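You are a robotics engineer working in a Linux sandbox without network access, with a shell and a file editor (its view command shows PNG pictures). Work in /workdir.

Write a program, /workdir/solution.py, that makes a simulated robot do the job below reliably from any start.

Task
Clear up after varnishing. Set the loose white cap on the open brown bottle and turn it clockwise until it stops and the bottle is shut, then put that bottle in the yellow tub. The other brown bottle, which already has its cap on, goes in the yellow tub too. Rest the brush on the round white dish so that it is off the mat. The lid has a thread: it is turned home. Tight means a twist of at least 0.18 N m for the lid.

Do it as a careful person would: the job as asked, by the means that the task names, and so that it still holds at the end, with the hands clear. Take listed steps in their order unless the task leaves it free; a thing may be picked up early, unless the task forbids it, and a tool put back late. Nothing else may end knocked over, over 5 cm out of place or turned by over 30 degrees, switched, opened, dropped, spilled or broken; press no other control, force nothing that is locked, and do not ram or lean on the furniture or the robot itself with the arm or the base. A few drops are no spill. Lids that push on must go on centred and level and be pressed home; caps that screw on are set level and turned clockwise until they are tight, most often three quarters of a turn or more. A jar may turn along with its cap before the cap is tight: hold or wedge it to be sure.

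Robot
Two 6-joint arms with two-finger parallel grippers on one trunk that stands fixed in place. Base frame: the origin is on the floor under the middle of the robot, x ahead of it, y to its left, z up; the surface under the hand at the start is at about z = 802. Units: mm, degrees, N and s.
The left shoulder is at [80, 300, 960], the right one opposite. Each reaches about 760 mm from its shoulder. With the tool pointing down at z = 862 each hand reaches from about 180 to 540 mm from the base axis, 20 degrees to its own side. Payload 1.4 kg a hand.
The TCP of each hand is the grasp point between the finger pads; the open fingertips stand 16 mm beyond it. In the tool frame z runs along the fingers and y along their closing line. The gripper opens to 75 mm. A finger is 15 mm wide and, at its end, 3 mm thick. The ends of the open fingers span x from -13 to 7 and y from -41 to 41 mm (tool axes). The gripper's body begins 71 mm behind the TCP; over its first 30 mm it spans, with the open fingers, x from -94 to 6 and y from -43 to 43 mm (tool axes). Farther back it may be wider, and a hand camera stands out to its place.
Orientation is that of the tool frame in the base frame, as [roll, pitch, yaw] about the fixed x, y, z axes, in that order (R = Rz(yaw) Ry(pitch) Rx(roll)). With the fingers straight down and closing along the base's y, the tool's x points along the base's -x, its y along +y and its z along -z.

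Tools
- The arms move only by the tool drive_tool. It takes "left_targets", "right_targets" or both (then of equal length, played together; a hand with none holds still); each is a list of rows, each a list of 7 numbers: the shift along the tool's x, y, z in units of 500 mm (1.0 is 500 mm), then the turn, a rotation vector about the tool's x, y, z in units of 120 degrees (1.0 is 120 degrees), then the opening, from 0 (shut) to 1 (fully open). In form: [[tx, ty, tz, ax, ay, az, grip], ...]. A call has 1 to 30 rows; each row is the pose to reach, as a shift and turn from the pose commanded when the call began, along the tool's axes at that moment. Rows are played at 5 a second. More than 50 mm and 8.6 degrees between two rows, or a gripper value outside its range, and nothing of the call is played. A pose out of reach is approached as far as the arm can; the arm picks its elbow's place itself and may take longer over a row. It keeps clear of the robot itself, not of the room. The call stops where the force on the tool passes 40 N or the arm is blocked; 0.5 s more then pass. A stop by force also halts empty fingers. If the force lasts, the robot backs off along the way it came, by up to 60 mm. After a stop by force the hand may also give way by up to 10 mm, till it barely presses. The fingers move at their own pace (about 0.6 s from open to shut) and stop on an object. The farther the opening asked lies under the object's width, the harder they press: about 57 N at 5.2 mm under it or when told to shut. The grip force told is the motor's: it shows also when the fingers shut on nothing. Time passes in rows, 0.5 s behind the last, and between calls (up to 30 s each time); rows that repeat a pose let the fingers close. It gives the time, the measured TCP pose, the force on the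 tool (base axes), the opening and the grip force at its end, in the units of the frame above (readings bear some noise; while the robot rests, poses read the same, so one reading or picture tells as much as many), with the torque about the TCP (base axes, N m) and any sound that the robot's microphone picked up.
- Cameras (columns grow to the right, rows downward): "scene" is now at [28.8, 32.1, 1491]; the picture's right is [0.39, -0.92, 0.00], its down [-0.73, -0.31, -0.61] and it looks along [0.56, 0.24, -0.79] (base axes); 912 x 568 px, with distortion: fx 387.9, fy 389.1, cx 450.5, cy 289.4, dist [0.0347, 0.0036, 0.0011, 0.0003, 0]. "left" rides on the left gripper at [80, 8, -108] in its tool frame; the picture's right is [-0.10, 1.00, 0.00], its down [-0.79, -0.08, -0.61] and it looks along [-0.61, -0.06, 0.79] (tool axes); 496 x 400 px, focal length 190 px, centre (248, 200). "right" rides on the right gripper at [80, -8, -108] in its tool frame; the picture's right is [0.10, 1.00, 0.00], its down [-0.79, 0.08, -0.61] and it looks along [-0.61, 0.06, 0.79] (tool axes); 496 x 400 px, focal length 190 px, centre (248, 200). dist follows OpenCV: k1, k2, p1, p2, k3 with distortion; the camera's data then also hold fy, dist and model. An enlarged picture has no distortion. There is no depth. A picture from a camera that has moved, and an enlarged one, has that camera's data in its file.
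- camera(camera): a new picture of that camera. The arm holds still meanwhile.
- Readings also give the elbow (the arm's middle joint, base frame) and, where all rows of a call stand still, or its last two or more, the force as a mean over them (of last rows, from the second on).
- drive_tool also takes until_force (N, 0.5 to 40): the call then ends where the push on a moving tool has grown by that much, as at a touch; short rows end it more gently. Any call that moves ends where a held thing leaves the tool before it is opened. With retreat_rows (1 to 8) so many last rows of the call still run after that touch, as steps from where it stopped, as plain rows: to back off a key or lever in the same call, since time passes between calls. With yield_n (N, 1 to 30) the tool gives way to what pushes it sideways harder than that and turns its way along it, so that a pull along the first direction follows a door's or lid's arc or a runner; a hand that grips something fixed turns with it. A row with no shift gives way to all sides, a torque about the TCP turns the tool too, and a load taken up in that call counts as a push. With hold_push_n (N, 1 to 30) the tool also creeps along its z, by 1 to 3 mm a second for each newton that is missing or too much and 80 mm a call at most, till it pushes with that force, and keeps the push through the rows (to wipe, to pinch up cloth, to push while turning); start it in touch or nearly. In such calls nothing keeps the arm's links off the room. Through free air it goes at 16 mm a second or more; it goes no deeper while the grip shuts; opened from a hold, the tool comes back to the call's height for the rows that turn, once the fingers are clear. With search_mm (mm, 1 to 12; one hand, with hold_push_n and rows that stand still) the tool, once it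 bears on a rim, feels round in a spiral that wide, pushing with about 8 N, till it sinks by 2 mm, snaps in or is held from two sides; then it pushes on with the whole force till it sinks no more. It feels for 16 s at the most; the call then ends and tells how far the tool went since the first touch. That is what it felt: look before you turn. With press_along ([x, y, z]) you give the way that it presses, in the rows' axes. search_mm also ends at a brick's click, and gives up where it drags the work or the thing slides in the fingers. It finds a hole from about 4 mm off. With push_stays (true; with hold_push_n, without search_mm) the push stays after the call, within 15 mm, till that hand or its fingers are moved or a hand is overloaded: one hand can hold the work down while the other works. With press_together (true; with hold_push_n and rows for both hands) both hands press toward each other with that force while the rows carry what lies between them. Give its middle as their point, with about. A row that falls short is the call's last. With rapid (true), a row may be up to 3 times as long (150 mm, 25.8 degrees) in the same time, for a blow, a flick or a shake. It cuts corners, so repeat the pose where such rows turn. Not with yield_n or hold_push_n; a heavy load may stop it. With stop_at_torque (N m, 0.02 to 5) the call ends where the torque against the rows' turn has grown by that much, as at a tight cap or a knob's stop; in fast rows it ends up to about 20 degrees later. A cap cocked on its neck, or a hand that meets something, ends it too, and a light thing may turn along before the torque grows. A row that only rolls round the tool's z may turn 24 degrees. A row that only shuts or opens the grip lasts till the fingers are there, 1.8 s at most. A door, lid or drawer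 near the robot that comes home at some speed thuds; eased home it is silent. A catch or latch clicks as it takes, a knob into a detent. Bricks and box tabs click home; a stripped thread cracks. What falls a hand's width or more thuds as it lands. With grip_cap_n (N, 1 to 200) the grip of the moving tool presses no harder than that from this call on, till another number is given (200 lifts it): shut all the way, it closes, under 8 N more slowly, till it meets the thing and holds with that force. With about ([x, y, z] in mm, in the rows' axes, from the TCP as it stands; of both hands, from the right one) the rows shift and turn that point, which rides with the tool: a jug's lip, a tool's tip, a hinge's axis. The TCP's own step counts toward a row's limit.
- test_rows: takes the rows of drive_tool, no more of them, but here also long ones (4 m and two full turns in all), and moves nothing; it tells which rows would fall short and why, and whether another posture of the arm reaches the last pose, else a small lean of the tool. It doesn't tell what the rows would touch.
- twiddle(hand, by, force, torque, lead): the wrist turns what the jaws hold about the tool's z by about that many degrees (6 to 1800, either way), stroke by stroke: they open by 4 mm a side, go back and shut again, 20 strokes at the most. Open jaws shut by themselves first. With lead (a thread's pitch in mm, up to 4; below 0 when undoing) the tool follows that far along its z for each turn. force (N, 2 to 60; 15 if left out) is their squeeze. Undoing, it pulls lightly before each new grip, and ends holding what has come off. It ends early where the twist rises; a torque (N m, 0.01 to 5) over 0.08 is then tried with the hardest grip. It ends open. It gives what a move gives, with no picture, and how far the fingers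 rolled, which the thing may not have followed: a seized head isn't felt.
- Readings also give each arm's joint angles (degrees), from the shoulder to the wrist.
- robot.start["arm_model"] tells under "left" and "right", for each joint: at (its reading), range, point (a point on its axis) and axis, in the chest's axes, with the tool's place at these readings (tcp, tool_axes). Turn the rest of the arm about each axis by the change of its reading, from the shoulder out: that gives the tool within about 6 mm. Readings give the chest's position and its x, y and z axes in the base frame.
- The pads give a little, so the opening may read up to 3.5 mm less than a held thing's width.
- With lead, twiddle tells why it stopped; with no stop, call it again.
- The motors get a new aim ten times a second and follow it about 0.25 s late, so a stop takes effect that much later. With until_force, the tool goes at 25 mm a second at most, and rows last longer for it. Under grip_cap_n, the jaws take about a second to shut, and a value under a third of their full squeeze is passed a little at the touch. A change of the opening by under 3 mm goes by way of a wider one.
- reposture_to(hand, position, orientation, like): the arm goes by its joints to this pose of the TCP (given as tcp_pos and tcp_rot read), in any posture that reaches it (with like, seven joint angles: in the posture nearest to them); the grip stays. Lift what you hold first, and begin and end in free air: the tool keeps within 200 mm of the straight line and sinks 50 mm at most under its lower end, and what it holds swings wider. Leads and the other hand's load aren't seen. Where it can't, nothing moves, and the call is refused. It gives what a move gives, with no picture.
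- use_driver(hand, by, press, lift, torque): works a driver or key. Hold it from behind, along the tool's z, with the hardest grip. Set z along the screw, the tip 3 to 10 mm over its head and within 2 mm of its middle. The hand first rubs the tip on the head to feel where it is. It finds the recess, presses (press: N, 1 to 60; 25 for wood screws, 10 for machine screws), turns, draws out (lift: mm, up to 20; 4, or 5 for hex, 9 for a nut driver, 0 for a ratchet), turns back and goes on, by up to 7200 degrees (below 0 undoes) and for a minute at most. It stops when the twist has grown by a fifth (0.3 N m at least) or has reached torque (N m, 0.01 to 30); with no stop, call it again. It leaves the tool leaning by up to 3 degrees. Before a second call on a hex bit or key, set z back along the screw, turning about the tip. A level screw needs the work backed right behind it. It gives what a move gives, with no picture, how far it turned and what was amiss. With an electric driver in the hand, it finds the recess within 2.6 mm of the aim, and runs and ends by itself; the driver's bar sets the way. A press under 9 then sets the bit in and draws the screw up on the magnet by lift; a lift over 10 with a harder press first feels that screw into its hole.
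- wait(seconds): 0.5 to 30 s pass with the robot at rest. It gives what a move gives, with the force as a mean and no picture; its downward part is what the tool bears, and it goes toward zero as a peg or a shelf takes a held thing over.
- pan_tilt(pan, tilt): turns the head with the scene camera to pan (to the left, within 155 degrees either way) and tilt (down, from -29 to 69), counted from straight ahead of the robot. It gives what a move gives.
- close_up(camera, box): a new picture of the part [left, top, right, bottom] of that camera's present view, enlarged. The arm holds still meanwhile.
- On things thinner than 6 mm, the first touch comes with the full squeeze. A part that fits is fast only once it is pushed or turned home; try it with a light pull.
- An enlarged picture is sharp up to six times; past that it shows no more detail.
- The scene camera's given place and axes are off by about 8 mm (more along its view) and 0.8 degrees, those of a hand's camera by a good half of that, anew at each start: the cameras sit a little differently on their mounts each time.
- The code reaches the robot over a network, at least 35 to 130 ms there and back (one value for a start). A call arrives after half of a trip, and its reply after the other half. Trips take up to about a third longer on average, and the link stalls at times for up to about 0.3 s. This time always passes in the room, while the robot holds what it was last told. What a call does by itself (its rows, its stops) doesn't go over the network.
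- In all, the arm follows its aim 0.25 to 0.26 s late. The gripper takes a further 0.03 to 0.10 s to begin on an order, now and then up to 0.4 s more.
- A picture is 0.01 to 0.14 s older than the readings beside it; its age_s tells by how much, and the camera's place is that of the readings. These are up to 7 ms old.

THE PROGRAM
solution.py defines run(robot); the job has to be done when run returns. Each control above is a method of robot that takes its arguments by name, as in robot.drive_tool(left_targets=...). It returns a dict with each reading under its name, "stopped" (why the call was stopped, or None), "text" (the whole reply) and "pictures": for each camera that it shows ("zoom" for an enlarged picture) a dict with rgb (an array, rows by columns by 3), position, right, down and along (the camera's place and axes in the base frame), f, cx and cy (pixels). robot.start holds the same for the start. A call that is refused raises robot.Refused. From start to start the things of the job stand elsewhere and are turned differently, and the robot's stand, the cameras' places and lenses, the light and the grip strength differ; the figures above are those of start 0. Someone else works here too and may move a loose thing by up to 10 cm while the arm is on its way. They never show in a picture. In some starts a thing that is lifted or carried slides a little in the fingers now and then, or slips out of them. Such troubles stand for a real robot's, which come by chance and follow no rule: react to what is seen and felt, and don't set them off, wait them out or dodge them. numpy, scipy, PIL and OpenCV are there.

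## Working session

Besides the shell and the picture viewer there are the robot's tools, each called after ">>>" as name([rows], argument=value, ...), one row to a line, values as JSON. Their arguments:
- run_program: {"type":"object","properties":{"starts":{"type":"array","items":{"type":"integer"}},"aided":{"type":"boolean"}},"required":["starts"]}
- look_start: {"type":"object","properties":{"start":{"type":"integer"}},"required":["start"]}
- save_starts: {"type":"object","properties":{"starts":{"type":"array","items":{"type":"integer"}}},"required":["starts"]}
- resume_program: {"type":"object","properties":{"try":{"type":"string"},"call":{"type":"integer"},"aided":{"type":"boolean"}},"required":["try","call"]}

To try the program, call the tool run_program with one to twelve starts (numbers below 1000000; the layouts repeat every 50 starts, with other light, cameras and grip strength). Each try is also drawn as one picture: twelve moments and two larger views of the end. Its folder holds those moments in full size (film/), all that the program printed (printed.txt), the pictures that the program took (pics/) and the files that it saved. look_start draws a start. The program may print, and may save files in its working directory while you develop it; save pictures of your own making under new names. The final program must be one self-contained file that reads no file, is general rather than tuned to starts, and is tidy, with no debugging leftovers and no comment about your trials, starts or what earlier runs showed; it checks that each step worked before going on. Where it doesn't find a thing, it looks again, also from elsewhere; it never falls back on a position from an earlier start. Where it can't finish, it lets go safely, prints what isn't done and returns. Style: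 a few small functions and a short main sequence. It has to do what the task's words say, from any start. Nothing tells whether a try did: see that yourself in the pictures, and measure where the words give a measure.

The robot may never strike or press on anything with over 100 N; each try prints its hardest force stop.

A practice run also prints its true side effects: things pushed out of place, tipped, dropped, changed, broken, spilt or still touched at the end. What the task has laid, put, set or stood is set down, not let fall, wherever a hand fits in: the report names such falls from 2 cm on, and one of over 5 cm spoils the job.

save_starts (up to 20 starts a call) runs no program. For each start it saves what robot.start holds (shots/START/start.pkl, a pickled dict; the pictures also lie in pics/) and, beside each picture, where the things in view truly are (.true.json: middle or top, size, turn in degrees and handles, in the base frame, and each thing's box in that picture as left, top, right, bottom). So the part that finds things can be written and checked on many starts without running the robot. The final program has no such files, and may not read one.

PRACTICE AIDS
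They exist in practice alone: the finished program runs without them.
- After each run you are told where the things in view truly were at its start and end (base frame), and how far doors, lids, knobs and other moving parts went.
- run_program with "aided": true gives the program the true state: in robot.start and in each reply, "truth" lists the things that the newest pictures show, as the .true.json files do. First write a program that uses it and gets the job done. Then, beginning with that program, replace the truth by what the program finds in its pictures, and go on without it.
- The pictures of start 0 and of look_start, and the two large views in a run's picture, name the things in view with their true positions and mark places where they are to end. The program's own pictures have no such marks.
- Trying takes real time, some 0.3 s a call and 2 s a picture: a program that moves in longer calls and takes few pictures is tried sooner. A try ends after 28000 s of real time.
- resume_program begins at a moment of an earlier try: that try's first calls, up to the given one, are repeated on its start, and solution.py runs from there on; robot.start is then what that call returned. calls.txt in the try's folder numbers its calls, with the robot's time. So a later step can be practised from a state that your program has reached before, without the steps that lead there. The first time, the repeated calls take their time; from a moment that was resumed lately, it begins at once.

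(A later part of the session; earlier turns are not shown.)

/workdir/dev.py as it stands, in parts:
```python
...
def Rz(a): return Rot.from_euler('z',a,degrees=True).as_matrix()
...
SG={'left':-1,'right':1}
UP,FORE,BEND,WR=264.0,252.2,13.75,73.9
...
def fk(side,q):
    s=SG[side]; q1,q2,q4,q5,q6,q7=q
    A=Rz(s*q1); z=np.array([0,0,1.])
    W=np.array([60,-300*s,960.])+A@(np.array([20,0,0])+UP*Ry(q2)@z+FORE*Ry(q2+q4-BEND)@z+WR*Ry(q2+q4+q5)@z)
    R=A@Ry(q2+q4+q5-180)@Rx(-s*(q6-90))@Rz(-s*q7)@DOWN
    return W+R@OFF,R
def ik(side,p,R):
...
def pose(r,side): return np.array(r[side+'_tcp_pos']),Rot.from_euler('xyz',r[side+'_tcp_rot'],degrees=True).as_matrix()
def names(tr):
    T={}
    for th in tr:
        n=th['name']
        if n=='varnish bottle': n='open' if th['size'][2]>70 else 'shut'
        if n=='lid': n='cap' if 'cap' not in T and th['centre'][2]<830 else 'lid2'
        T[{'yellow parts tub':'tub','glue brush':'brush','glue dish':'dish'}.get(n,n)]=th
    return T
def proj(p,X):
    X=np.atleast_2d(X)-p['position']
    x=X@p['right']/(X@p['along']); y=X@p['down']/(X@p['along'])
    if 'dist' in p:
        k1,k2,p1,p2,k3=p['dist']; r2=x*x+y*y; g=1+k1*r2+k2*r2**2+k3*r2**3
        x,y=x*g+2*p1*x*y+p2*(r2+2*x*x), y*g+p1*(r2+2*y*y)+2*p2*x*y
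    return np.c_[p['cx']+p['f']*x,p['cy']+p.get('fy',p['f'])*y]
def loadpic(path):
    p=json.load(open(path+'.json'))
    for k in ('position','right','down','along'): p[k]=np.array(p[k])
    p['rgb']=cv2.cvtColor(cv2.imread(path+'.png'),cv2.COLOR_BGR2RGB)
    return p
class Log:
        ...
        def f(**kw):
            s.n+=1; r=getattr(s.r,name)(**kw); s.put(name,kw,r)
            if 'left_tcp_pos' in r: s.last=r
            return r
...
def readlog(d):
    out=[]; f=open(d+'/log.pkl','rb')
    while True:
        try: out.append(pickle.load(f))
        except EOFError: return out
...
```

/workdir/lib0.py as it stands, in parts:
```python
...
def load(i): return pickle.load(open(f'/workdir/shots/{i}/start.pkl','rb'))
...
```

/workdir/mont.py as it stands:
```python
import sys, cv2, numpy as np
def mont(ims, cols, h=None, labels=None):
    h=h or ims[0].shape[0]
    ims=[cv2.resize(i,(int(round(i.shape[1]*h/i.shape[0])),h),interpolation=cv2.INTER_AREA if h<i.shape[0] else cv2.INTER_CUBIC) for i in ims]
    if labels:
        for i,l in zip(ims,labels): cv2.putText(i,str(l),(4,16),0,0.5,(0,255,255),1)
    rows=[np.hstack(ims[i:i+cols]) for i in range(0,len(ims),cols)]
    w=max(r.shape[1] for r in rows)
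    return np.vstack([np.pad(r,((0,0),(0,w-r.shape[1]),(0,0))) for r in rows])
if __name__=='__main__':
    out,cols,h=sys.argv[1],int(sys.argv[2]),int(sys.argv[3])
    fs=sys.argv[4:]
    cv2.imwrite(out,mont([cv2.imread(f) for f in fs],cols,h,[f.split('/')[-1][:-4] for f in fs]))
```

View /workdir/v/m.png

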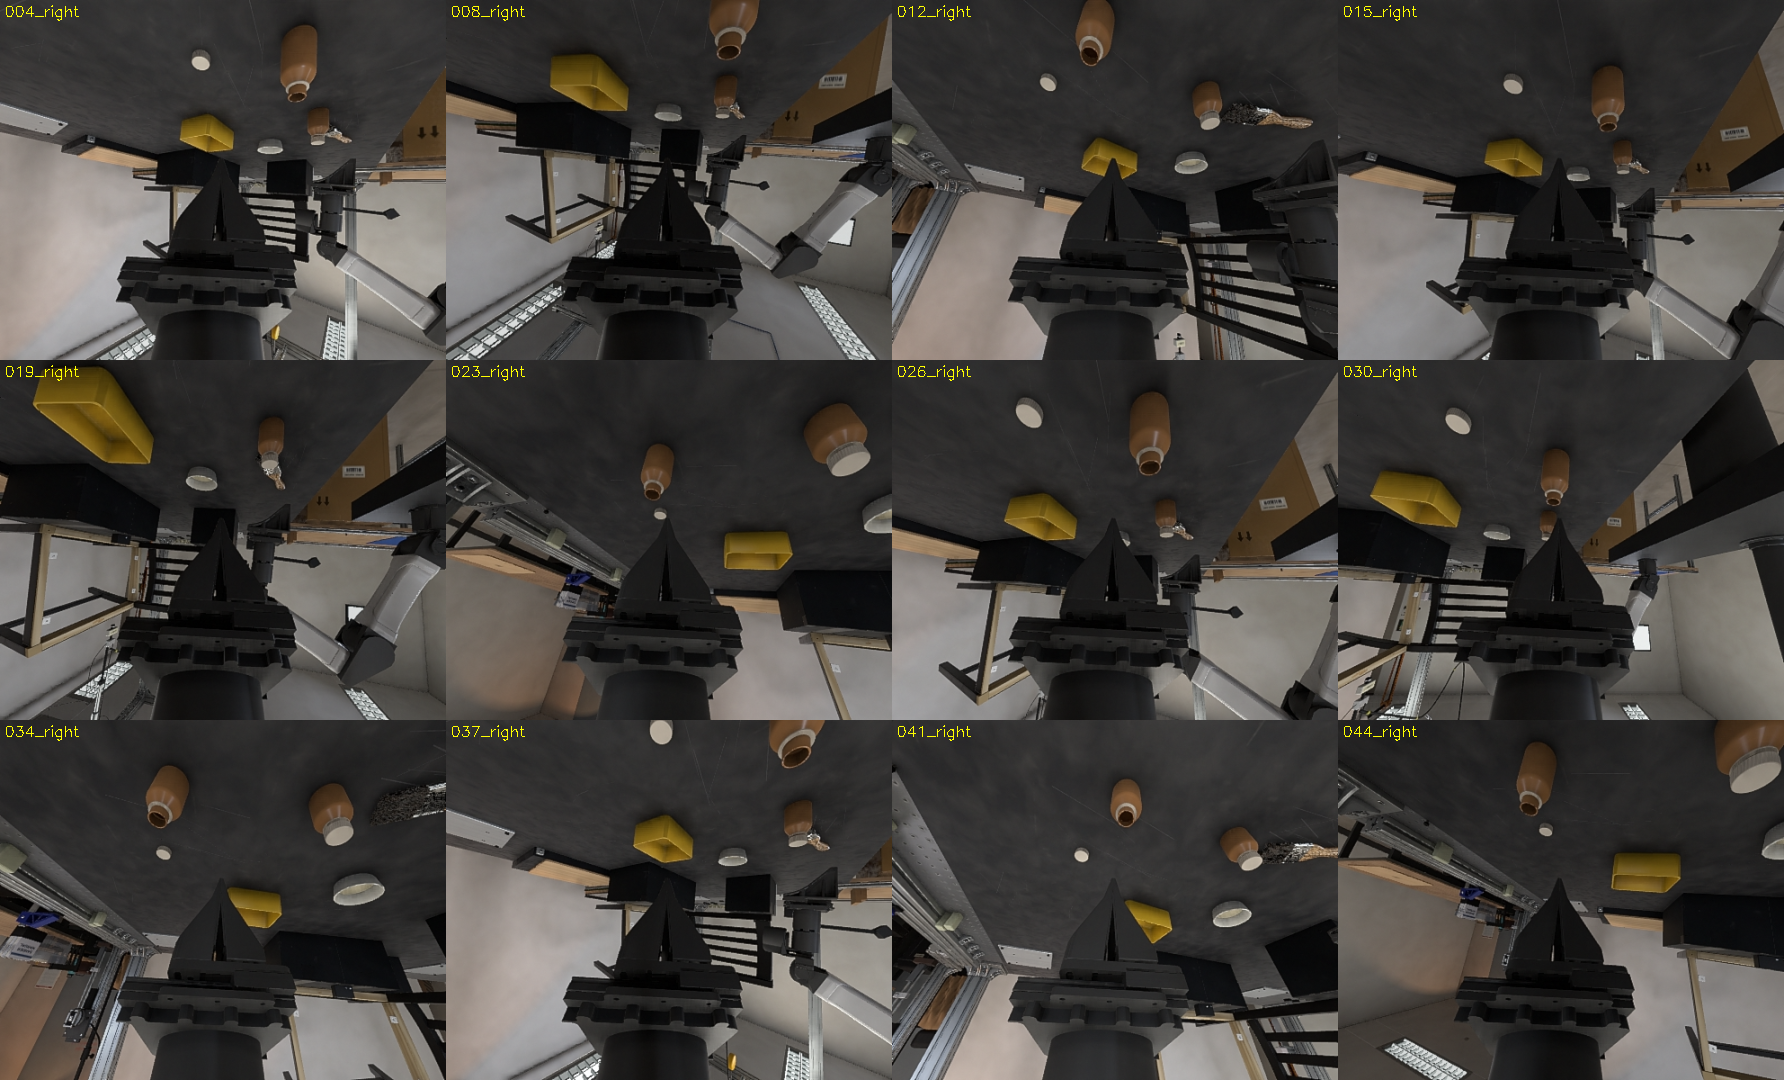

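```bash
cd /workdir; cat > vis0.py <<'E'
from dev import *
from scipy.optimize import least_squares
from scipy import ndimage as ndi
PROF={'open':np.array([(0,18),(2,20),(48,20),(54,18.5),(65,13.3),(76,10.3)]),
      'shut':np.array([(0,18),(2,20),(42,20),(48,18.5),(71,13),(72,12)]),
      'cap':np.array([(0,13),(10,13),(11,12)]),
      'dish':np.array([(0,33),(28,42),(29,41)]),
      'tub':np.array([(0,12),(55,12)])}
CORE={'tub':(53,38)}
def support(n,N,base,R=np.eye(3),prof=None,core=None):
    P=PROF[n] if prof is None else prof; L=N@R
    s=(np.outer(L[:,2],P[:,0])+np.outer(np.hypot(L[:,0],L[:,1]),P[:,1])).max(1)
    c=core if core is not None else CORE.get(n,(0,0))
    return s+N@base+np.abs(L[:,0])*c[0]+np.abs(L[:,1])*c[1]
def rays(p,uv):
    uv=np.array(uv,float).reshape(-1,2)
    xy=(uv-[p['cx'],p['cy']])/[p['f'],p.get('fy',p['f'])]
    if 'dist' in p: xy=cv2.undistortPoints(xy[:,None],np.eye(3),np.array(p['dist'],float))[:,0]
    return xy
def camR(p): return np.array([p['right'],p['down'],p['along']]).T
def scores(p,mat):
    im=cv2.GaussianBlur(p['rgb'].astype(np.float32),(0,0),0.6)/mat.astype(np.float32)
    r,g,b=im[...,0],im[...,1],im[...,2]
    return r,g,b
def matcol(p,X,rad=70):
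    a=np.linspace(0,2*np.pi,60)
    pts=np.vstack([np.c_[X[0]+k*rad*np.cos(a),X[1]+k*rad*np.sin(a),801+0*a] for k in (0.6,0.8,1,1.3)])
    pts=pts[(pts-p['position'])@p['along']>10]
    u=proj(p,pts).round().astype(int); H,W=p['rgb'].shape[:2]
    u=u[(u[:,0]>=0)&(u[:,0]<W)&(u[:,1]>=0)&(u[:,1]<H)]
    if len(u)<10: return np.median(p['rgb'].reshape(-1,3),0)
    return np.median(cv2.blur(p['rgb'].astype(np.float32),(5,5))[u[:,1],u[:,0]],0)
def blob(p,n,X,up=3,off=0.5):
    mat=matcol(p,X,70 if n in('open','shut','cap') else 130)
    r,g,b=scores(p,mat)
    if n in('open','shut'): s=np.maximum(np.where(g-b<0.55*g,(r-b)/0.3,0),(np.minimum(g,b)-1)/0.7)
    elif n=='tub': s=(g-b-0.25*g)/0.3
    else: s=(np.minimum(g,b)-1)/0.6
    s=cv2.resize(s,None,fx=up,fy=up,interpolation=cv2.INTER_LINEAR)
    m=(s>1).astype(np.uint8); m=cv2.morphologyEx(m,cv2.MORPH_CLOSE,np.ones((5,5),np.uint8))
    cs,_=cv2.findContours(m,cv2.RETR_EXTERNAL,cv2.CHAIN_APPROX_NONE)
    u=proj(p,X)[0]; D=(X-p['position'])@p['along']; size={'open':50,'shut':50,'cap':21,'tub':100,'dish':60}[n]*p['f']/D
    best=None
    for c in cs:
        c=(c[:,0]+0.5)/up-0.5+off; A=cv2.contourArea(cv2.convexHull(c.astype(np.float32)))
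        if not 0.35*size**2<A<2.5*size**2: continue
        d=np.linalg.norm((c.max(0)+c.min(0))/2-u)
        if d<p['f']*0.16 and(best is None or d<best[0]): best=(d,c)
    return None if best is None else best[1]
def tangents(p,c,k=48):
    H,W=p['rgb'].shape[:2]; xy=rays(p,c); a=np.arange(k)*2*np.pi/k; n=np.c_[np.cos(a),np.sin(a)]
    d=xy@n.T; i=d.argmax(0); ok=(c[i,0]>2)&(c[i,0]<W-2)&(c[i,1]>2)&(c[i,1]<H-2)
    N=np.c_[n,-d.max(0)]; N/=np.linalg.norm(N,axis=1)[:,None]
    return N[ok],c[i][ok]
E
cat > t3.py <<'E'
from vis0 import *
from mont import mont
np.set_printoptions(precision=2,suppress=True,linewidth=200)
obs=[]; ims=[]
runs=['runs/005_start2','runs/005_start7','runs/005_start19']
for ri,d in enumerate(runs):
    L=readlog(d); T=names(L[0][3]['truth'])
    for n,name,kw,r,tag in L:
        if name=='close_up' and tag in PROF:
            p=loadpic(f'{d}/pics/{n:03d}_zoom'); X=np.array(T[tag]['centre'])
            c=blob(p,tag,X,up=1)
            im=cv2.cvtColor(p['rgb'],cv2.COLOR_RGB2BGR)
            if c is not None:
                N,u=tangents(p,c); obs.append((ri,tag,p,N,np.r_[X[:2],801.],Rz(T[tag]['yaw'])))
                for x in u: cv2.circle(im,tuple(int(v) for v in x),2,(0,255,0),-1)
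            ims.append(im)
cv2.imwrite('v/m.png',mont(ims,5,240))
pickle.dump(obs,open('v/obs.pkl','wb'))
print([(o[0],o[1]) for o in obs])
E
python3 t3.py
```

```text
Traceback (most recent call last):
  File "/workdir/t3.py", line 10, in <module>
    p=loadpic(f'{d}/pics/{n:03d}_zoom'); X=np.array(T[tag]['centre'])
  File "/workdir/dev.py", line 45, in loadpic
    p=json.load(open(path+'.json'))
                ~~~~^^^^^^^^^^^^^^
FileNotFoundError: [Errno 2] No such file or directory: 'runs/005_start2/pics/155_zoom.json'
```

View /workdir/v/m.png

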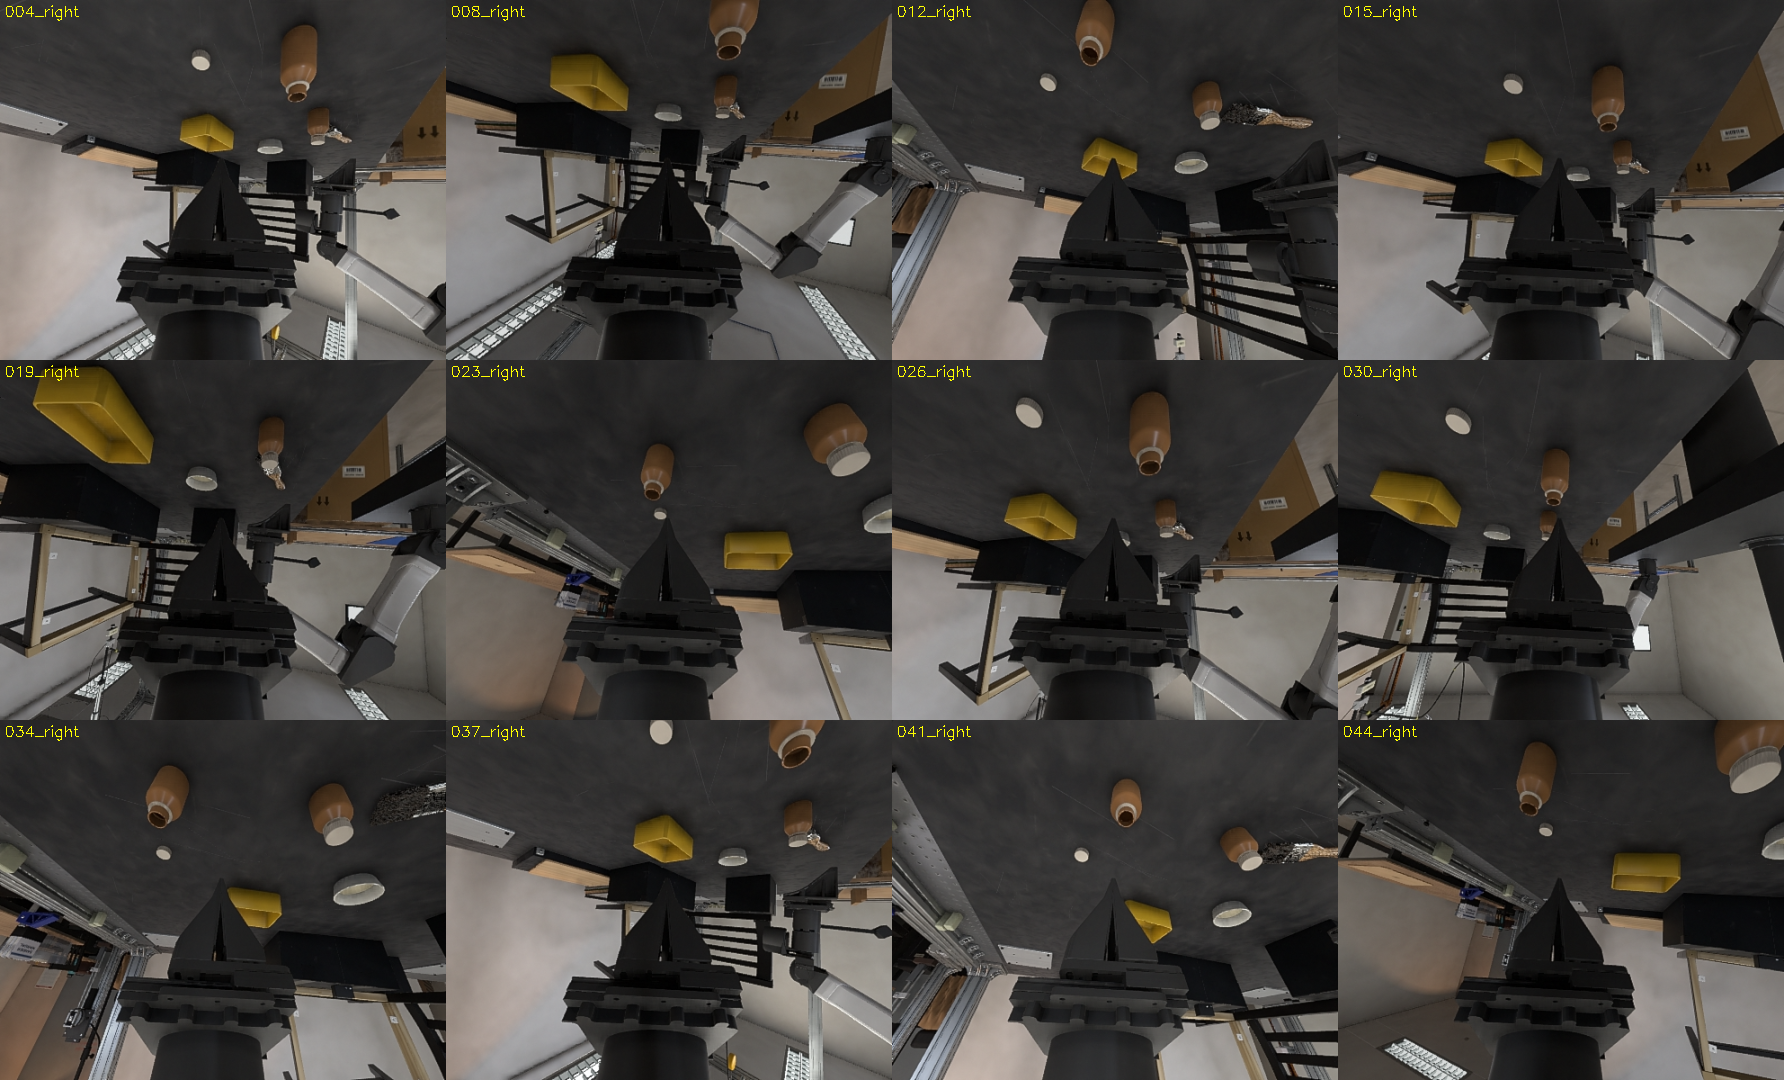

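```bash
cd /workdir; ls runs/005_start2/pics/*.png | xargs -n1 basename | tr '\n' ' '; python3 -c "
from dev import *
print([n for n,name,kw,r,tag in readlog('runs/005_start2') if r['pictures']])"; head -12 runs/005_start2/calls.txt
```

```text
000_left.png 000_right.png 000_scene.png 004_right.png 008_right.png 012_right.png 015_right.png 019_right.png 023_right.png 026_right.png 030_right.png 034_right.png 037_right.png 041_right.png 044_right.png 048_right.png 051_right.png 055_right.png 058_right.png 062_right.png 066_right.png 069_right.png 073_right.png 076_right.png 080_right.png 084_right.png 087_right.png 091_right.png 095_right.png 098_right.png 102_right.png 105_right.png 109_right.png 112_right.png 116_right.png 119_right.png 122_right.png 126_right.png 129_right.png 135_left.png 138_left.png 142_left.png 145_left.png 149_left.png 152_left.png 155_left.png 159_left.png 162_left.png 166_left.png 169_left.png 172_left.png 176_left.png 179_left.png 181_zoom.png 182_zoom.png 183_zoom.png 184_zoom.png 185_zoom.png 186_zoom.png [0, 4, 7, 10, 13, 16, 19, 22, 25, 28, 31, 34, 37, 40, 43, 46, 49, 52, 55, 58, 61, 64, 67, 70, 73, 76, 79, 82, 85, 88, 91, 94, 97, 100, 103, 106, 109, 114, 117, 120, 123, 126, 129, 132, 135, 138, 141, 144, 147, 150, 153, 155, 156, 157, 158, 159, 160]
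1 1.0 s reposture_to
2 3.7 s drive_tool
3 4.9 s wait
4 5.0 s camera
5 6.3 s drive_tool
6 7.4 s wait
7 7.6 s camera
8 10.0 s drive_tool
9 11.2 s wait
10 11.3 s camera
11 13.2 s drive_tool
12 14.3 s wait
```

```bash
cd /workdir; cat >> dev.py <<'E'
def picmap(d):
    import glob
    fs=[f[:-4] for f in sorted(glob.glob(d+'/pics/*.png'),key=lambda f:int(f.split('/')[-1].split('_')[0])) if not f.split('/')[-1].startswith('000_')]
    ns=[n for n,name,kw,r,tag in readlog(d) if r['pictures'] and n>0]
    return dict(zip(ns,fs))
E
sed -i "s/L=readlog(d);/L=readlog(d); PM=picmap(d);/; s/loadpic(f'{d}\/pics\/{n:03d}_zoom')/loadpic(PM[n])/" t3.py; python3 t3.py
```

```text
[(0, 'open'), (0, 'shut'), (0, 'cap'), (0, 'tub'), (0, 'dish'), (1, 'open'), (1, 'shut'), (1, 'cap'), (1, 'tub'), (1, 'dish'), (2, 'open'), (2, 'shut'), (2, 'cap'), (2, 'tub'), (2, 'dish')]
```

```bash
cd /workdir; cat > t4.py <<'E'
# bundle: camera poses (scene + hand) and profiles
from vis0 import *
import vis0
np.set_printoptions(precision=2,suppress=True,linewidth=200)
obs=pickle.load(open('v/obs.pkl','rb'))
runs=['runs/005_start2','runs/005_start7','runs/005_start19']
def res_cam(x,p,N,n,base,R,prof=None,core=None):
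    Rc=Rot.from_rotvec(x[:3],degrees=True).as_matrix()@camR(p)
    return support(n,N@Rc.T,base-(p['position']+x[3:6]),R,prof,core)
cams=[]
for ri in range(3):
    f=lambda x:np.concatenate([res_cam(x,p,N,n,b,R) for r,n,p,N,b,R in obs if r==ri])
    s=least_squares(f,np.zeros(6),loss='soft_l1',f_scale=0.5); cams.append(s.x); print(s.x, np.abs(s.fun).mean())
    for r,n,p,N,b,R in obs:
        if r==ri: print(n,res_cam(s.x,p,N,n,b,R)[::2].round(1))
views=[]
for ri,d in enumerate(runs):
    L=readlog(d); PM=picmap(d); T=names(L[0][3]['truth']); last=None
    for n,name,kw,r,tag in L:
        if 'left_tcp_pos' in r: last=r
        if tag=='cal':
            p=loadpic(PM[n]); o=[]
            for k in ('open','shut','cap','tub','dish'):
                X=np.array(T[k]['centre'])
                if (X-p['position'])@p['along']<40: continue
                c=blob(p,k,X)
                if c is not None:
                    N,u=tangents(p,c,24)
                    o.append((k,N,np.r_[X[:2],801.],Rz(T[k]['yaw'])))
            p.pop('rgb'); views.append(dict(run=ri,side=kw['camera'],p=p,o=o,r=last,n=n))
pickle.dump((views,cams),open('v/views.pkl','wb'))
E
python3 t4.py
```

```text
[-0.86  1.43 -0.32  1.39 -2.25  2.81] 0.6856645095424428
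open [-0.1 -0.1 -0.2 -0.   0.   0.   0.   0.1  0.1  0.2  0.2  0.2  0.4  0.2  0.   0.1  0.4  0.3  0.3  0.2  0.2  0.2  0.1  0.1]
shut [ 0.3  0.3  0.4  0.4  0.4  0.4  0.4  0.3  0.3  0.2  0.2  0.1 -0.1  0.1  0.2  0.2  0.2  0.2  0.2  0.2  0.3  0.3  0.3  0.4]
cap [ 0.1  0.  -0.   0.2  0.5  0.9  1.   0.5  0.2  1.   2.   2.   1.8  0.8  0.4  0.5  0.6  0.6  0.5  0.4  0.4  0.4  0.2  0.2]
tub [ 0.4 -0.2  1.3  2.3  2.7  3.   3.   2.9  3.2  3.3  2.8  2.1  1.2  0.1  0.7  0.9  1.   1.1  1.2  1.2  1.2  1.1  0.7  0.4]
dish [ 0.2  0.1  0.1  1.5  3.4  4.4  3.   1.6 -0.2 -1.2 -0.9  0.1 -0.2  0.2  0.1  0.   0.   0.   0.3  0.3  0.3  0.3  0.1  0.4]
[ -0.75   0.08   0.27 -12.68   2.22   6.03] 0.6229420618690289
open [ 0.  -0.1  0.1  0.2  0.2  0.1  0.2  0.1  0.1  0.2  0.2  0.3  0.6 -0.1  0.   0.1  0.2  0.2  0.2  0.2  0.2  0.2  0.1  0.2]
shut [ 0.4  0.3  0.4  0.4  0.4  0.3  0.3  0.2  0.2  0.2  0.1  0.1  0.1 -0.   0.3  0.2  0.2  0.3  0.4  0.3  0.3  0.3  0.3  0.3]
cap [ 0.1 -0.1 -0.3  0.1  0.5  0.8  0.4  0.   0.2  1.3  2.4  3.3  2.8  1.6  0.5  0.8  0.8  0.7  0.8  0.6  0.5  0.3  0.3  0.1]
tub [0.3 1.  2.  2.5 2.7 2.8 2.5 3.2 3.2 2.9 2.1 1.5 0.5 0.6 0.6 0.7 0.9 0.8 1.  1.2 1.  0.8 0.5 0.1]
dish [ 0.1  0.3  0.1  1.   1.   1.2  1.   1.  -0.1 -0.4 -1.8 -0.3  0.1 -0.  -0.1  0.1  0.2  0.2  0.3  0.1  0.2  0.2  0.2  0.2]
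[ 0.53  0.61  0.01  8.01 -0.05  7.16] 0.6586591899469839
open [ 0.2 -0.1 -0.2  0.1  0.   0.   0.2  0.   0.   0.1  0.2  0.2  0.2  0.2  0.   0.1  0.4  0.3  0.3  0.3  0.2  0.3  0.2  0.1]
shut [ 0.4  0.3  0.6  0.6  0.5  0.5  0.5  0.3  0.3  0.2  0.1  0.1  0.  -0.1  0.1  0.2  0.1  0.1  0.2  0.1  0.2  0.3  0.3  0.3]
cap [ 0.2 -0.  -0.2  0.8  2.3  2.5  1.4  0.3  0.3  0.5  1.1  0.9  0.9  1.5  0.6  0.7  0.8  0.7  0.7  0.6  0.4  0.4  0.3  0.2]
tub [ 0.2 -0.3  1.3  2.1  2.6  2.7  2.8  3.   3.2  3.1  2.8  2.4  1.6  0.2  0.5  1.   1.2  1.2  1.2  1.2  1.2  1.   0.5  0.4]
dish [-0.   0.3  1.5  2.7  2.4  1.  -0.   0.  -1.5 -1.6 -2.1 -0.   0.2  0.2 -0.1  0.   0.1  0.   0.2 -0.  -0.1  0.   0.1  0.1]
```

```bash
cd /workdir; cat > t5.py <<'E'
from vis0 import *
import vis0
np.set_printoptions(precision=2,suppress=True,linewidth=200)
obs=pickle.load(open('v/obs.pkl','rb')); views,cams=pickle.load(open('v/views.pkl','rb'))
def res_cam(x,p,N,n,base,R,prof=None,core=None):
    Rc=Rot.from_rotvec(x[:3],degrees=True).as_matrix()@camR(p)
    return support(n,N@Rc.T,base-(p['position']+x[3:6]),R,prof,core)
def f(x):
    prof=np.array([(0,x[0]),(x[4],x[1])]); out=[]
    for r,n,p,N,b,R in obs:
        if n=='tub': out.append(res_cam(cams[r],p,N,n,b+np.r_[x[5+2*r:7+2*r],0],R,prof,x[2:4]))
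    return np.concatenate(out+[x[5:]*1])
s=least_squares(f,np.r_[9,12,53,38,55,np.zeros(6)],loss='soft_l1',f_scale=0.3); print(s.x,np.abs(s.fun).mean())
PROF['tub']=np.array([(0,s.x[0]),(s.x[4],s.x[1])]); CORE['tub']=s.x[2:4]
for v in views:
    p=v['p']
    if len(v['o'])<3: continue
    def f(x):
        out=[]
        for k,N,b,R in v['o']:
            out.append(res_cam(x,p,N,k,b,R)/np.linalg.norm(b-p['position'])*190+x[6])
        return np.concatenate(out+[x[3:6]/20,[x[6]*3]])
    s=least_squares(f,np.zeros(7),loss='soft_l1',f_scale=0.5)
    s=least_squares(f,s.x,loss='cauchy',f_scale=0.3)
    v['x']=s.x; v['err']=np.median(np.abs(s.fun)); J=s.jac; v['cov']=np.linalg.inv(J.T@J)[:6,:6]*0.5**2
    pt,R=pose(v['r'],v['side']); E=Rot.from_rotvec(s.x[:3],degrees=True).as_matrix()
    dt=p['position']+s.x[3:6]+E@(pt-p['position'])-pt
    if v['run']==0: print(v['side'][0],len(v['o']),'q',Q(v['r'],v['side']).round(),'rot',s.x[:3],'rot_tool',R.T@s.x[:3],'dtcp_tool',(R.T@dt).round(1),'e%.2f'%v['err'],np.sqrt(np.diag(v['cov']))[3:].max().round(1))
pickle.dump(views,open('v/views2.pkl','wb'))
E
python3 t5.py
```

```text
[11.35 12.67 52.82 37.74 50.46  3.12 -0.07  2.98  0.13  3.22 -0.25] 0.22500277170853233
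r 5 q [  5.  11.  98.  32.  59. -32.] rot [-1.59  0.79  1.87] rot_tool [-1.06  1.73 -1.59] dtcp_tool [ 6.4 -1.8  2.8] e0.29 1.0
r 3 q [  8.  16.  94.  32.  42. -45.] rot [-0.8   0.28  1.35] rot_tool [-1.13  0.84 -0.76] dtcp_tool [ 7.6 -3.6 -0.4] e0.24 3.3
r 5 q [33. 22. 74. 54. 97. 12.] rot [-3.29  1.39  2.83] rot_tool [ 0.78  2.4  -3.79] dtcp_tool [ 4.8 -5.4  1.6] e0.16 0.9
r 5 q [  9.  19.  90.  44.  62. -42.] rot [-1.08  1.04  2.46] rot_tool [-1.75  1.48 -1.74] dtcp_tool [ 4.9 -1.2  2.6] e0.27 1.0
r 3 q [ 23.  33.  59.  55.  57. -41.] rot [-1.2  -0.01  1.65] rot_tool [-0.95  1.13 -1.41] dtcp_tool [ 9.6 -0.3  1.3] e0.28 3.2
r 4 q [ 37.  31.  70.  68. 112.  60.] rot [-3.67  3.37  2.93] rot_tool [ 3.08  1.44 -4.67] dtcp_tool [-1.7 -3.5  2.4] e0.21 1.2
r 4 q [ 18.  25.  83.  45.  67. -38.] rot [-1.52  0.86  2.76] rot_tool [-1.6   1.75 -2.24] dtcp_tool [ 5.6 -1.   1.6] e0.23 1.1
r 5 q [  7.  26.  80.  69.  56. -81.] rot [0.37 0.88 2.63] rot_tool [-2.22 -0.37 -1.66] dtcp_tool [ 2.3 -1.1 -0.7] e0.23 0.9
r 5 q [ 37.  39.  55.  67. 106.  41.] rot [-3.41  2.46  3.11] rot_tool [ 2.04  2.11 -4.33] dtcp_tool [ 0.5 -6.2  2.3] e0.27 1.1
r 4 q [  9.  22.  80.  37.  64. -27.] rot [-2.12  1.33  2.17] rot_tool [-1.24  2.46 -1.85] dtcp_tool [ 6.  -1.8  3.4] e0.25 1.9
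r 5 q [25. 40. 47. 78. 94. 15.] rot [-1.91  2.08  3.26] rot_tool [ 0.65  2.39 -3.54] dtcp_tool [ 2.4 -4.9  0.8] e0.26 1.4
r 3 q [ 42.  31.  67.  65. 126.  61.] rot [-4.66  2.96  2.89] rot_tool [ 2.4   0.69 -5.71] dtcp_tool [ 2.  -4.8  7.3] e0.12 1.6
r 3 q [36. 38. 65. 33. 82. -8.] rot [-3.38  0.15  1.91] rot_tool [ 0.21  2.56 -2.92] dtcp_tool [10.4 -2.6  4.9] e0.24 1.3
r 4 q [ 14.  17.  92.  57.  69. -55.] rot [-0.41  1.82  3.28] rot_tool [-2.86  0.97 -2.27] dtcp_tool [ 2.7 -2.7 -1.5] e0.25 1.6
r 5 q [ 17.   3. 115.  16.  73. -16.] rot [-2.66  0.89  2.05] rot_tool [-0.53  2.38 -2.48] dtcp_tool [ 7.9 -3.5  2.6] e0.20 0.7
r 4 q [34. 30. 67. 52. 94.  8.] rot [-3.4   1.41  2.68] rot_tool [ 0.76  2.73 -3.57] dtcp_tool [ 5.  -4.3  2.7] e0.34 1.8
r 5 q [  6.  23.  86.  38.  48. -44.] rot [-1.05  0.39  1.85] rot_tool [-1.37  1.13 -1.23] dtcp_tool [ 6.3 -1.2  2.2] e0.24 0.9
r 5 q [17. 21. 72. 76. 95. 25.] rot [-1.36  2.66  3.36] rot_tool [ 1.04  2.43 -3.64] dtcp_tool [-0.2 -3.4 -0.3] e0.22 1.7
r 5 q [  6.  32.  75.  50.  44. -60.] rot [-0.41  0.33  2.02] rot_tool [-1.7   0.45 -1.12] dtcp_tool [ 4.5 -0.8  1.7] e0.18 0.7
r 5 q [30. 16. 95. 36. 85. -7.] rot [-2.76  1.03  2.78] rot_tool [-0.24  2.54 -3.15] dtcp_tool [ 6.4 -4.9  1.6] e0.24 0.9
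r 4 q [ 14.  44.  50.  79.  44. -81.] rot [0.41 0.33 1.81] rot_tool [-1.49 -0.46 -1.06] dtcp_tool [4.  1.3 1.3] e0.19 1.4
r 5 q [ 46.  37.  58.  60. 119.  44.] rot [-4.49  2.27  2.66] rot_tool [ 2.06  1.87 -4.96] dtcp_tool [ 2.1 -7.6  5.4] e0.18 0.8
r 3 q [ 24.  36.  59.  75. 110.  60.] rot [-3.08  3.27  3.18] rot_tool [ 2.85  0.58 -4.67] dtcp_tool [ 2.2 -1.9  3.3] e0.15 1.5
r 5 q [ 45.  29.  74.  51. 105.  26.] rot [-3.95  1.4   2.89] rot_tool [ 1.54  2.34 -4.25] dtcp_tool [ 3.4 -8.4  3.3] e0.19 0.8
r 4 q [ 24.  30.  65.  78.  78. -59.] rot [-0.34  2.    3.35] rot_tool [-2.67  0.55 -2.81] dtcp_tool [ 4.1 -2.2 -1.4] e0.19 1.5
r 5 q [ 29.  22.  72.  57.  81. -15.] rot [-2.26  0.95  2.63] rot_tool [-0.55  2.31 -2.71] dtcp_tool [ 6.8 -4.7  1.3] e0.24 1.1
r 5 q [ 20.  33.  53.  74.  82. -18.] rot [-1.48  1.7   3.12] rot_tool [-1.1   2.27 -2.91] dtcp_tool [ 4.  -3.2  0.9] e0.24 1.5
r 5 q [29. 34. 54. 82. 96. 30.] rot [-2.1   2.34  3.32] rot_tool [ 1.4   2.29 -3.7 ] dtcp_tool [-0.2 -5.8  0.5] e0.26 1.7
r 4 q [ 36.  22.  84.  35. 106.  18.] rot [-4.42  2.05  2.33] rot_tool [ 1.37  2.92 -4.33] dtcp_tool [ 5.2 -4.9  5.3] e0.26 2.1
r 4 q [19. 30. 66. 67. 89. -3.] rot [-1.55  1.89  3.4 ] rot_tool [-0.28  2.32 -3.47] dtcp_tool [ 3.  -2.   0.1] e0.17 1.1
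r 3 q [  9.  22.  99.  12.  62. -23.] rot [-2.44  1.06  1.9 ] rot_tool [-0.95  2.48 -1.91] dtcp_tool [ 7.9 -0.8  2.1] e0.29 3.2
r 4 q [ 11.  -6. 121.  10.  70. -14.] rot [-2.86  1.11  1.46] rot_tool [-0.34  2.57 -2.19] dtcp_tool [ 8.2 -3.   3.3] e0.24 1.7
r 5 q [20. 47. 41. 78. 91.  4.] rot [-1.53  1.99  3.32] rot_tool [ 0.08  2.34 -3.43] dtcp_tool [ 3.7 -4.2  0.8] e0.23 1.1
r 5 q [ 28.  48.  40.  74. 100.  28.] rot [-2.83  2.31  3.14] rot_tool [ 1.54  2.22 -3.99] dtcp_tool [ 3.8 -4.9  1.6] e0.21 0.9
l 4 q [ 40.  19.  90.  42. 118.  39.] rot [ 3.27  3.61 -0.92] rot_tool [-2.18  3.2   3.09] dtcp_tool [12.1  5.  17.5] e0.23 1.0
l 3 q [ 30.  26.  77.  44.  79. -16.] rot [3.19 3.14 0.38] rot_tool [ 0.07  4.46 -0.54] dtcp_tool [18.8 -6.6 15.8] e0.14 2.4
l 4 q [ 41.  34.  69.  45. 104.  21.] rot [ 3.56  3.21 -0.07] rot_tool [-2.04  4.08  1.47] dtcp_tool [15.   4.  17.8] e0.25 1.6
l 4 q [  8.   7. 111.  39.  41. -59.] rot [ 1.42  3.85 -0.69] rot_tool [ 2.63  2.18 -2.39] dtcp_tool [13.6 -4.2 11.3] e0.21 1.2
l 3 q [ 43.   7. 104.  22. 101.  10.] rot [4.16 3.01 0.4 ] rot_tool [-1.83  4.61  1.4 ] dtcp_tool [19.4 -0.1 20.4] e0.22 3.1
l 4 q [20. 33. 68. 49. 87. -6.] rot [ 2.45  4.7  -0.59] rot_tool [0.26 5.3  0.54] dtcp_tool [12.9 -2.4 10.6] e0.22 2.2
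l 4 q [  8.  32.  66.  50.  60. -38.] rot [ 1.27  4.52 -0.65] rot_tool [ 2.57  3.66 -1.56] dtcp_tool [16.1 -5.3 13.3] e0.18 1.1
l 4 q [ 11.   6. 112.  29.  51. -43.] rot [ 1.59  4.04 -0.32] rot_tool [ 2.21  3.09 -2.11] dtcp_tool [16.9 -3.  10.2] e0.26 1.2
l 5 q [ 20.   5. 110.  32.  91.   1.] rot [ 1.98  4.25 -0.71] rot_tool [-0.08  4.66  0.9 ] dtcp_tool [15.2  0.1 11.1] e0.21 0.9
l 3 q [ 32.  18.  83.  50.  75. -26.] rot [3.8  3.38 0.46] rot_tool [ 0.81  4.94 -1.02] dtcp_tool [15.5 -3.7 12.7] e0.21 3.3
l 5 q [  8.  -6. 119.  22.  86.  -4.] rot [ 1.17  4.37 -0.92] rot_tool [0.57 4.52 0.74] dtcp_tool [17.3 -5.4 12.8] e0.16 0.9
l 5 q [ 24.   6. 108.  33.  98.  12.] rot [ 2.25  4.1  -0.75] rot_tool [-0.85  4.43  1.44] dtcp_tool [14.2  1.3 11.7] e0.17 0.7
```

```bash
cd /workdir; cat > t6.py <<'E'
from vis0 import *
np.set_printoptions(precision=2,suppress=True,linewidth=200)
obs=pickle.load(open('v/obs.pkl','rb')); views,cams=pickle.load(open('v/views.pkl','rb'))
def res_cam(x,p,N,n,base,R,prof=None,core=None):
    Rc=Rot.from_rotvec(x[:3],degrees=True).as_matrix()@camR(p)
    return support(n,N@Rc.T,base-(p['position']+x[3:6]),R,prof,core)
def f(x):
    prof=np.array([(0,x[0]),(x[4],x[5]),(55,x[1])]); out=[]
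    for r,n,p,N,b,R in obs:
        if n=='tub': out.append(res_cam(cams[r],p,N,n,b+np.r_[x[6+2*r:8+2*r],0],R,prof,x[2:4]))
    return np.concatenate(out+[x[6:]*3])
s=least_squares(f,np.r_[5,12,53,38,5,10,np.zeros(6)],loss='soft_l1',f_scale=0.3); print(s.x,np.abs(s.fun).mean()); x=s.x
PROF['tub']=np.array([(0,x[0]),(x[4],x[5]),(55,x[1])]); CORE['tub']=s.x[2:4]
def rx(a): c,s=np.cos(np.radians(a)),np.sin(np.radians(a)); return np.array([[1,0,0],[0,c,-s],[0,s,c]])
def ry(a): c,s=np.cos(np.radians(a)),np.sin(np.radians(a)); return np.array([[c,0,s],[0,1,0],[-s,0,c]])
def rz(a): c,s=np.cos(np.radians(a)),np.sin(np.radians(a)); return np.array([[c,-s,0],[s,c,0],[0,0,1]])
import dev; dev.Rx,dev.Ry,dev.Rz=rx,ry,rz
def grav(side,q):
    # rough gravity torque per joint (Nm)
    def U(q):
        p,R=fk(side,q); zz=lambda a:np.cos(np.radians(a))
        e=UP*zz(q[1]); w=e+FORE*zz(q[1]+q[2]-BEND); W=w+WR*zz(q[1]+q[2]+q[3])
        return 9.81e-3*(1.3*e*0.5+0.9*(e+w)/2+0.45*w+0.4*W+0.75*((p+R@[-44,0,-110])[2]-960))
    return np.array([-(U(q+np.eye(6)[j]*.01)-U(q))/np.radians(.01) for j in range(6)])
for v in views:
    v['q']=ik(v['side'],*pose(v['r'],v['side']))[0]; v['g']=grav(v['side'],v['q'])
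    pt,R=fk(v['side'],v['q']); v['m']=(R.T@(v['p']['position']-pt),R.T@camR(v['p']))
print(views[0]['m'],views[0]['g'],views[-1]['m'])
def resid(x,V,mode,split=False):
    out=[]
    for v in V:
        dq=x[:6]+(np.r_[0,x[13:17],0]*v['g'] if mode>0 else 0)
        pt,R=fk(v['side'],v['q']+dq)
        C=pt+R@(v['m'][0]+x[6:9]); Rc=R@Rot.from_rotvec(x[9:12],degrees=True).as_matrix()@v['m'][1]
        if mode>1:
            B=Rot.from_rotvec(x[17:20],degrees=True).as_matrix(); o=np.array([60,-300*SG[v['side']],900]); C=o+B@(C-o)+x[20:23]; Rc=B@Rc
        r=[support(k,N@Rc.T,b-C,Ro)/np.linalg.norm(b-C)*190+x[12] for k,N,b,Ro in v['o']]
        out.append(np.concatenate(r) if r else np.zeros(0))
    return out if split else np.concatenate(out)
sig=np.r_[[2]*6,[3]*3,[.3]*3,1,[1]*4,[.5]*3,[3]*3]
for run in range(3):
  for side in ('right','left'):
    V=[v for v in views if v['run']==run and v['side']==side]
    for mode in (0,1):
        f=lambda x:np.r_[resid(x,V,mode),x/sig]
        s=least_squares(f,np.zeros(23),loss='soft_l1',f_scale=0.5,max_nfev=20); s=least_squares(f,s.x,loss='cauchy',f_scale=0.4,max_nfev=20)
        x=s.x; print(run,side,mode,'med %.3f'%np.median(np.abs(s.fun)),'dq',x[:6],'cam',x[6:9],x[9:12],'b%.2f'%x[12],'g',x[13:17])
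E
time python3 t6.py
```

```text
[ 5.   12.76 52.04 37.03  4.53 12.14 -0.92 -0.16 -0.7  -0.03 -0.99 -0.17] 0.25491622776608824
(array([  80.07,   -8.  , -107.93]), array([[ 0.1 , -0.79, -0.61],
       [ 1.  ,  0.08,  0.06],
       [ 0.  , -0.61,  0.79]])) [-0.    7.4   5.78  0.74  0.17 -0.  ] (array([  79.76,    7.14, -107.1 ]), array([[-0.1 , -0.79, -0.61],
       [ 1.  , -0.08, -0.06],
       [ 0.  , -0.61,  0.79]]))
0 right 0 med 0.585 dq [-0.48  1.29 -0.36  1.62 -0.19 -3.88] cam [-3.02  2.6  -6.14] [ 0.26 -0.18  0.01] b-0.02 g [0. 0. 0. 0.]
0 right 1 med 0.428 dq [-0.42  2.05 -4.45  2.73 -0.12 -3.79] cam [-0.25  2.7  -0.42] [ 0.28 -0.4  -0.  ] b-0.05 g [-0.05  0.48  0.34 -0.07]
0 left 0 med 0.752 dq [-0.58  1.73 -1.7   3.54  0.43 -1.44] cam [ 4.81 -3.99  8.02] [0.76 0.9  0.01] b0.01 g [0. 0. 0. 0.]
0 left 1 med 0.676 dq [-0.39  2.63 -3.2   3.96  0.37 -1.12] cam [ 4.35 -2.7  10.78] [ 0.69 -0.09  0.01] b-0.04 g [-0.1   0.17  1.2   3.  ]
1 right 0 med 0.850 dq [-0.44  1.79 -0.69  2.85  2.84  1.94] cam [-8.12 -1.1  -3.56] [-0.95  0.73  0.03] b0.02 g [0. 0. 0. 0.]
1 right 1 med 0.663 dq [-0.17  3.68 -4.92  4.31  2.93  2.31] cam [-4.84 -3.59  0.55] [-1.08  0.39  0.02] b-0.03 g [-0.09  0.32  0.52 -0.83]
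1 left 0 med 0.471 dq [-0.23  0.55  0.35  0.81 -0.17 -1.98] cam [-4.62 -0.99 -4.12] [-0.21  0.38  0.02] b-0.03 g [0. 0. 0. 0.]
1 left 1 med 0.453 dq [-0.16  0.21  0.21  0.82 -0.12 -1.96] cam [-2.78 -0.72  0.43] [-0.2   0.49  0.02] b-0.07 g [-0.01 -0.05  0.95  0.24]
2 right 0 med 0.450 dq [ 0.12 -0.05  0.7  -0.69  0.66 -0.54] cam [ 1.78  2.1  -4.53] [ 0.43  0.37 -0.02] b-0.07 g [0. 0. 0. 0.]
2 right 1 med 0.415 dq [ 0.14 -1.36 -0.25 -0.6   0.69 -0.56] cam [ 1.69  2.29 -0.19] [ 0.46  0.33 -0.02] b-0.08 g [0.07 0.21 0.53 1.67]
2 left 0 med 0.563 dq [ 1.07 -0.36 -0.33 -0.8   1.74 -1.25] cam [13.68 -4.49 -1.37] [-0.17 -0.44  0.01] b-0.00 g [0. 0. 0. 0.]
2 left 1 med 0.453 dq [ 1.05 -2.29  2.17 -2.18  1.73 -1.28] cam [11.14 -4.14 -1.31] [-0.07  0.04  0.01] b0.04 g [ 0.12 -0.17  0.41  0.08]
real	0m30.872s
user	0m52.485s
sys	0m0.087s
```

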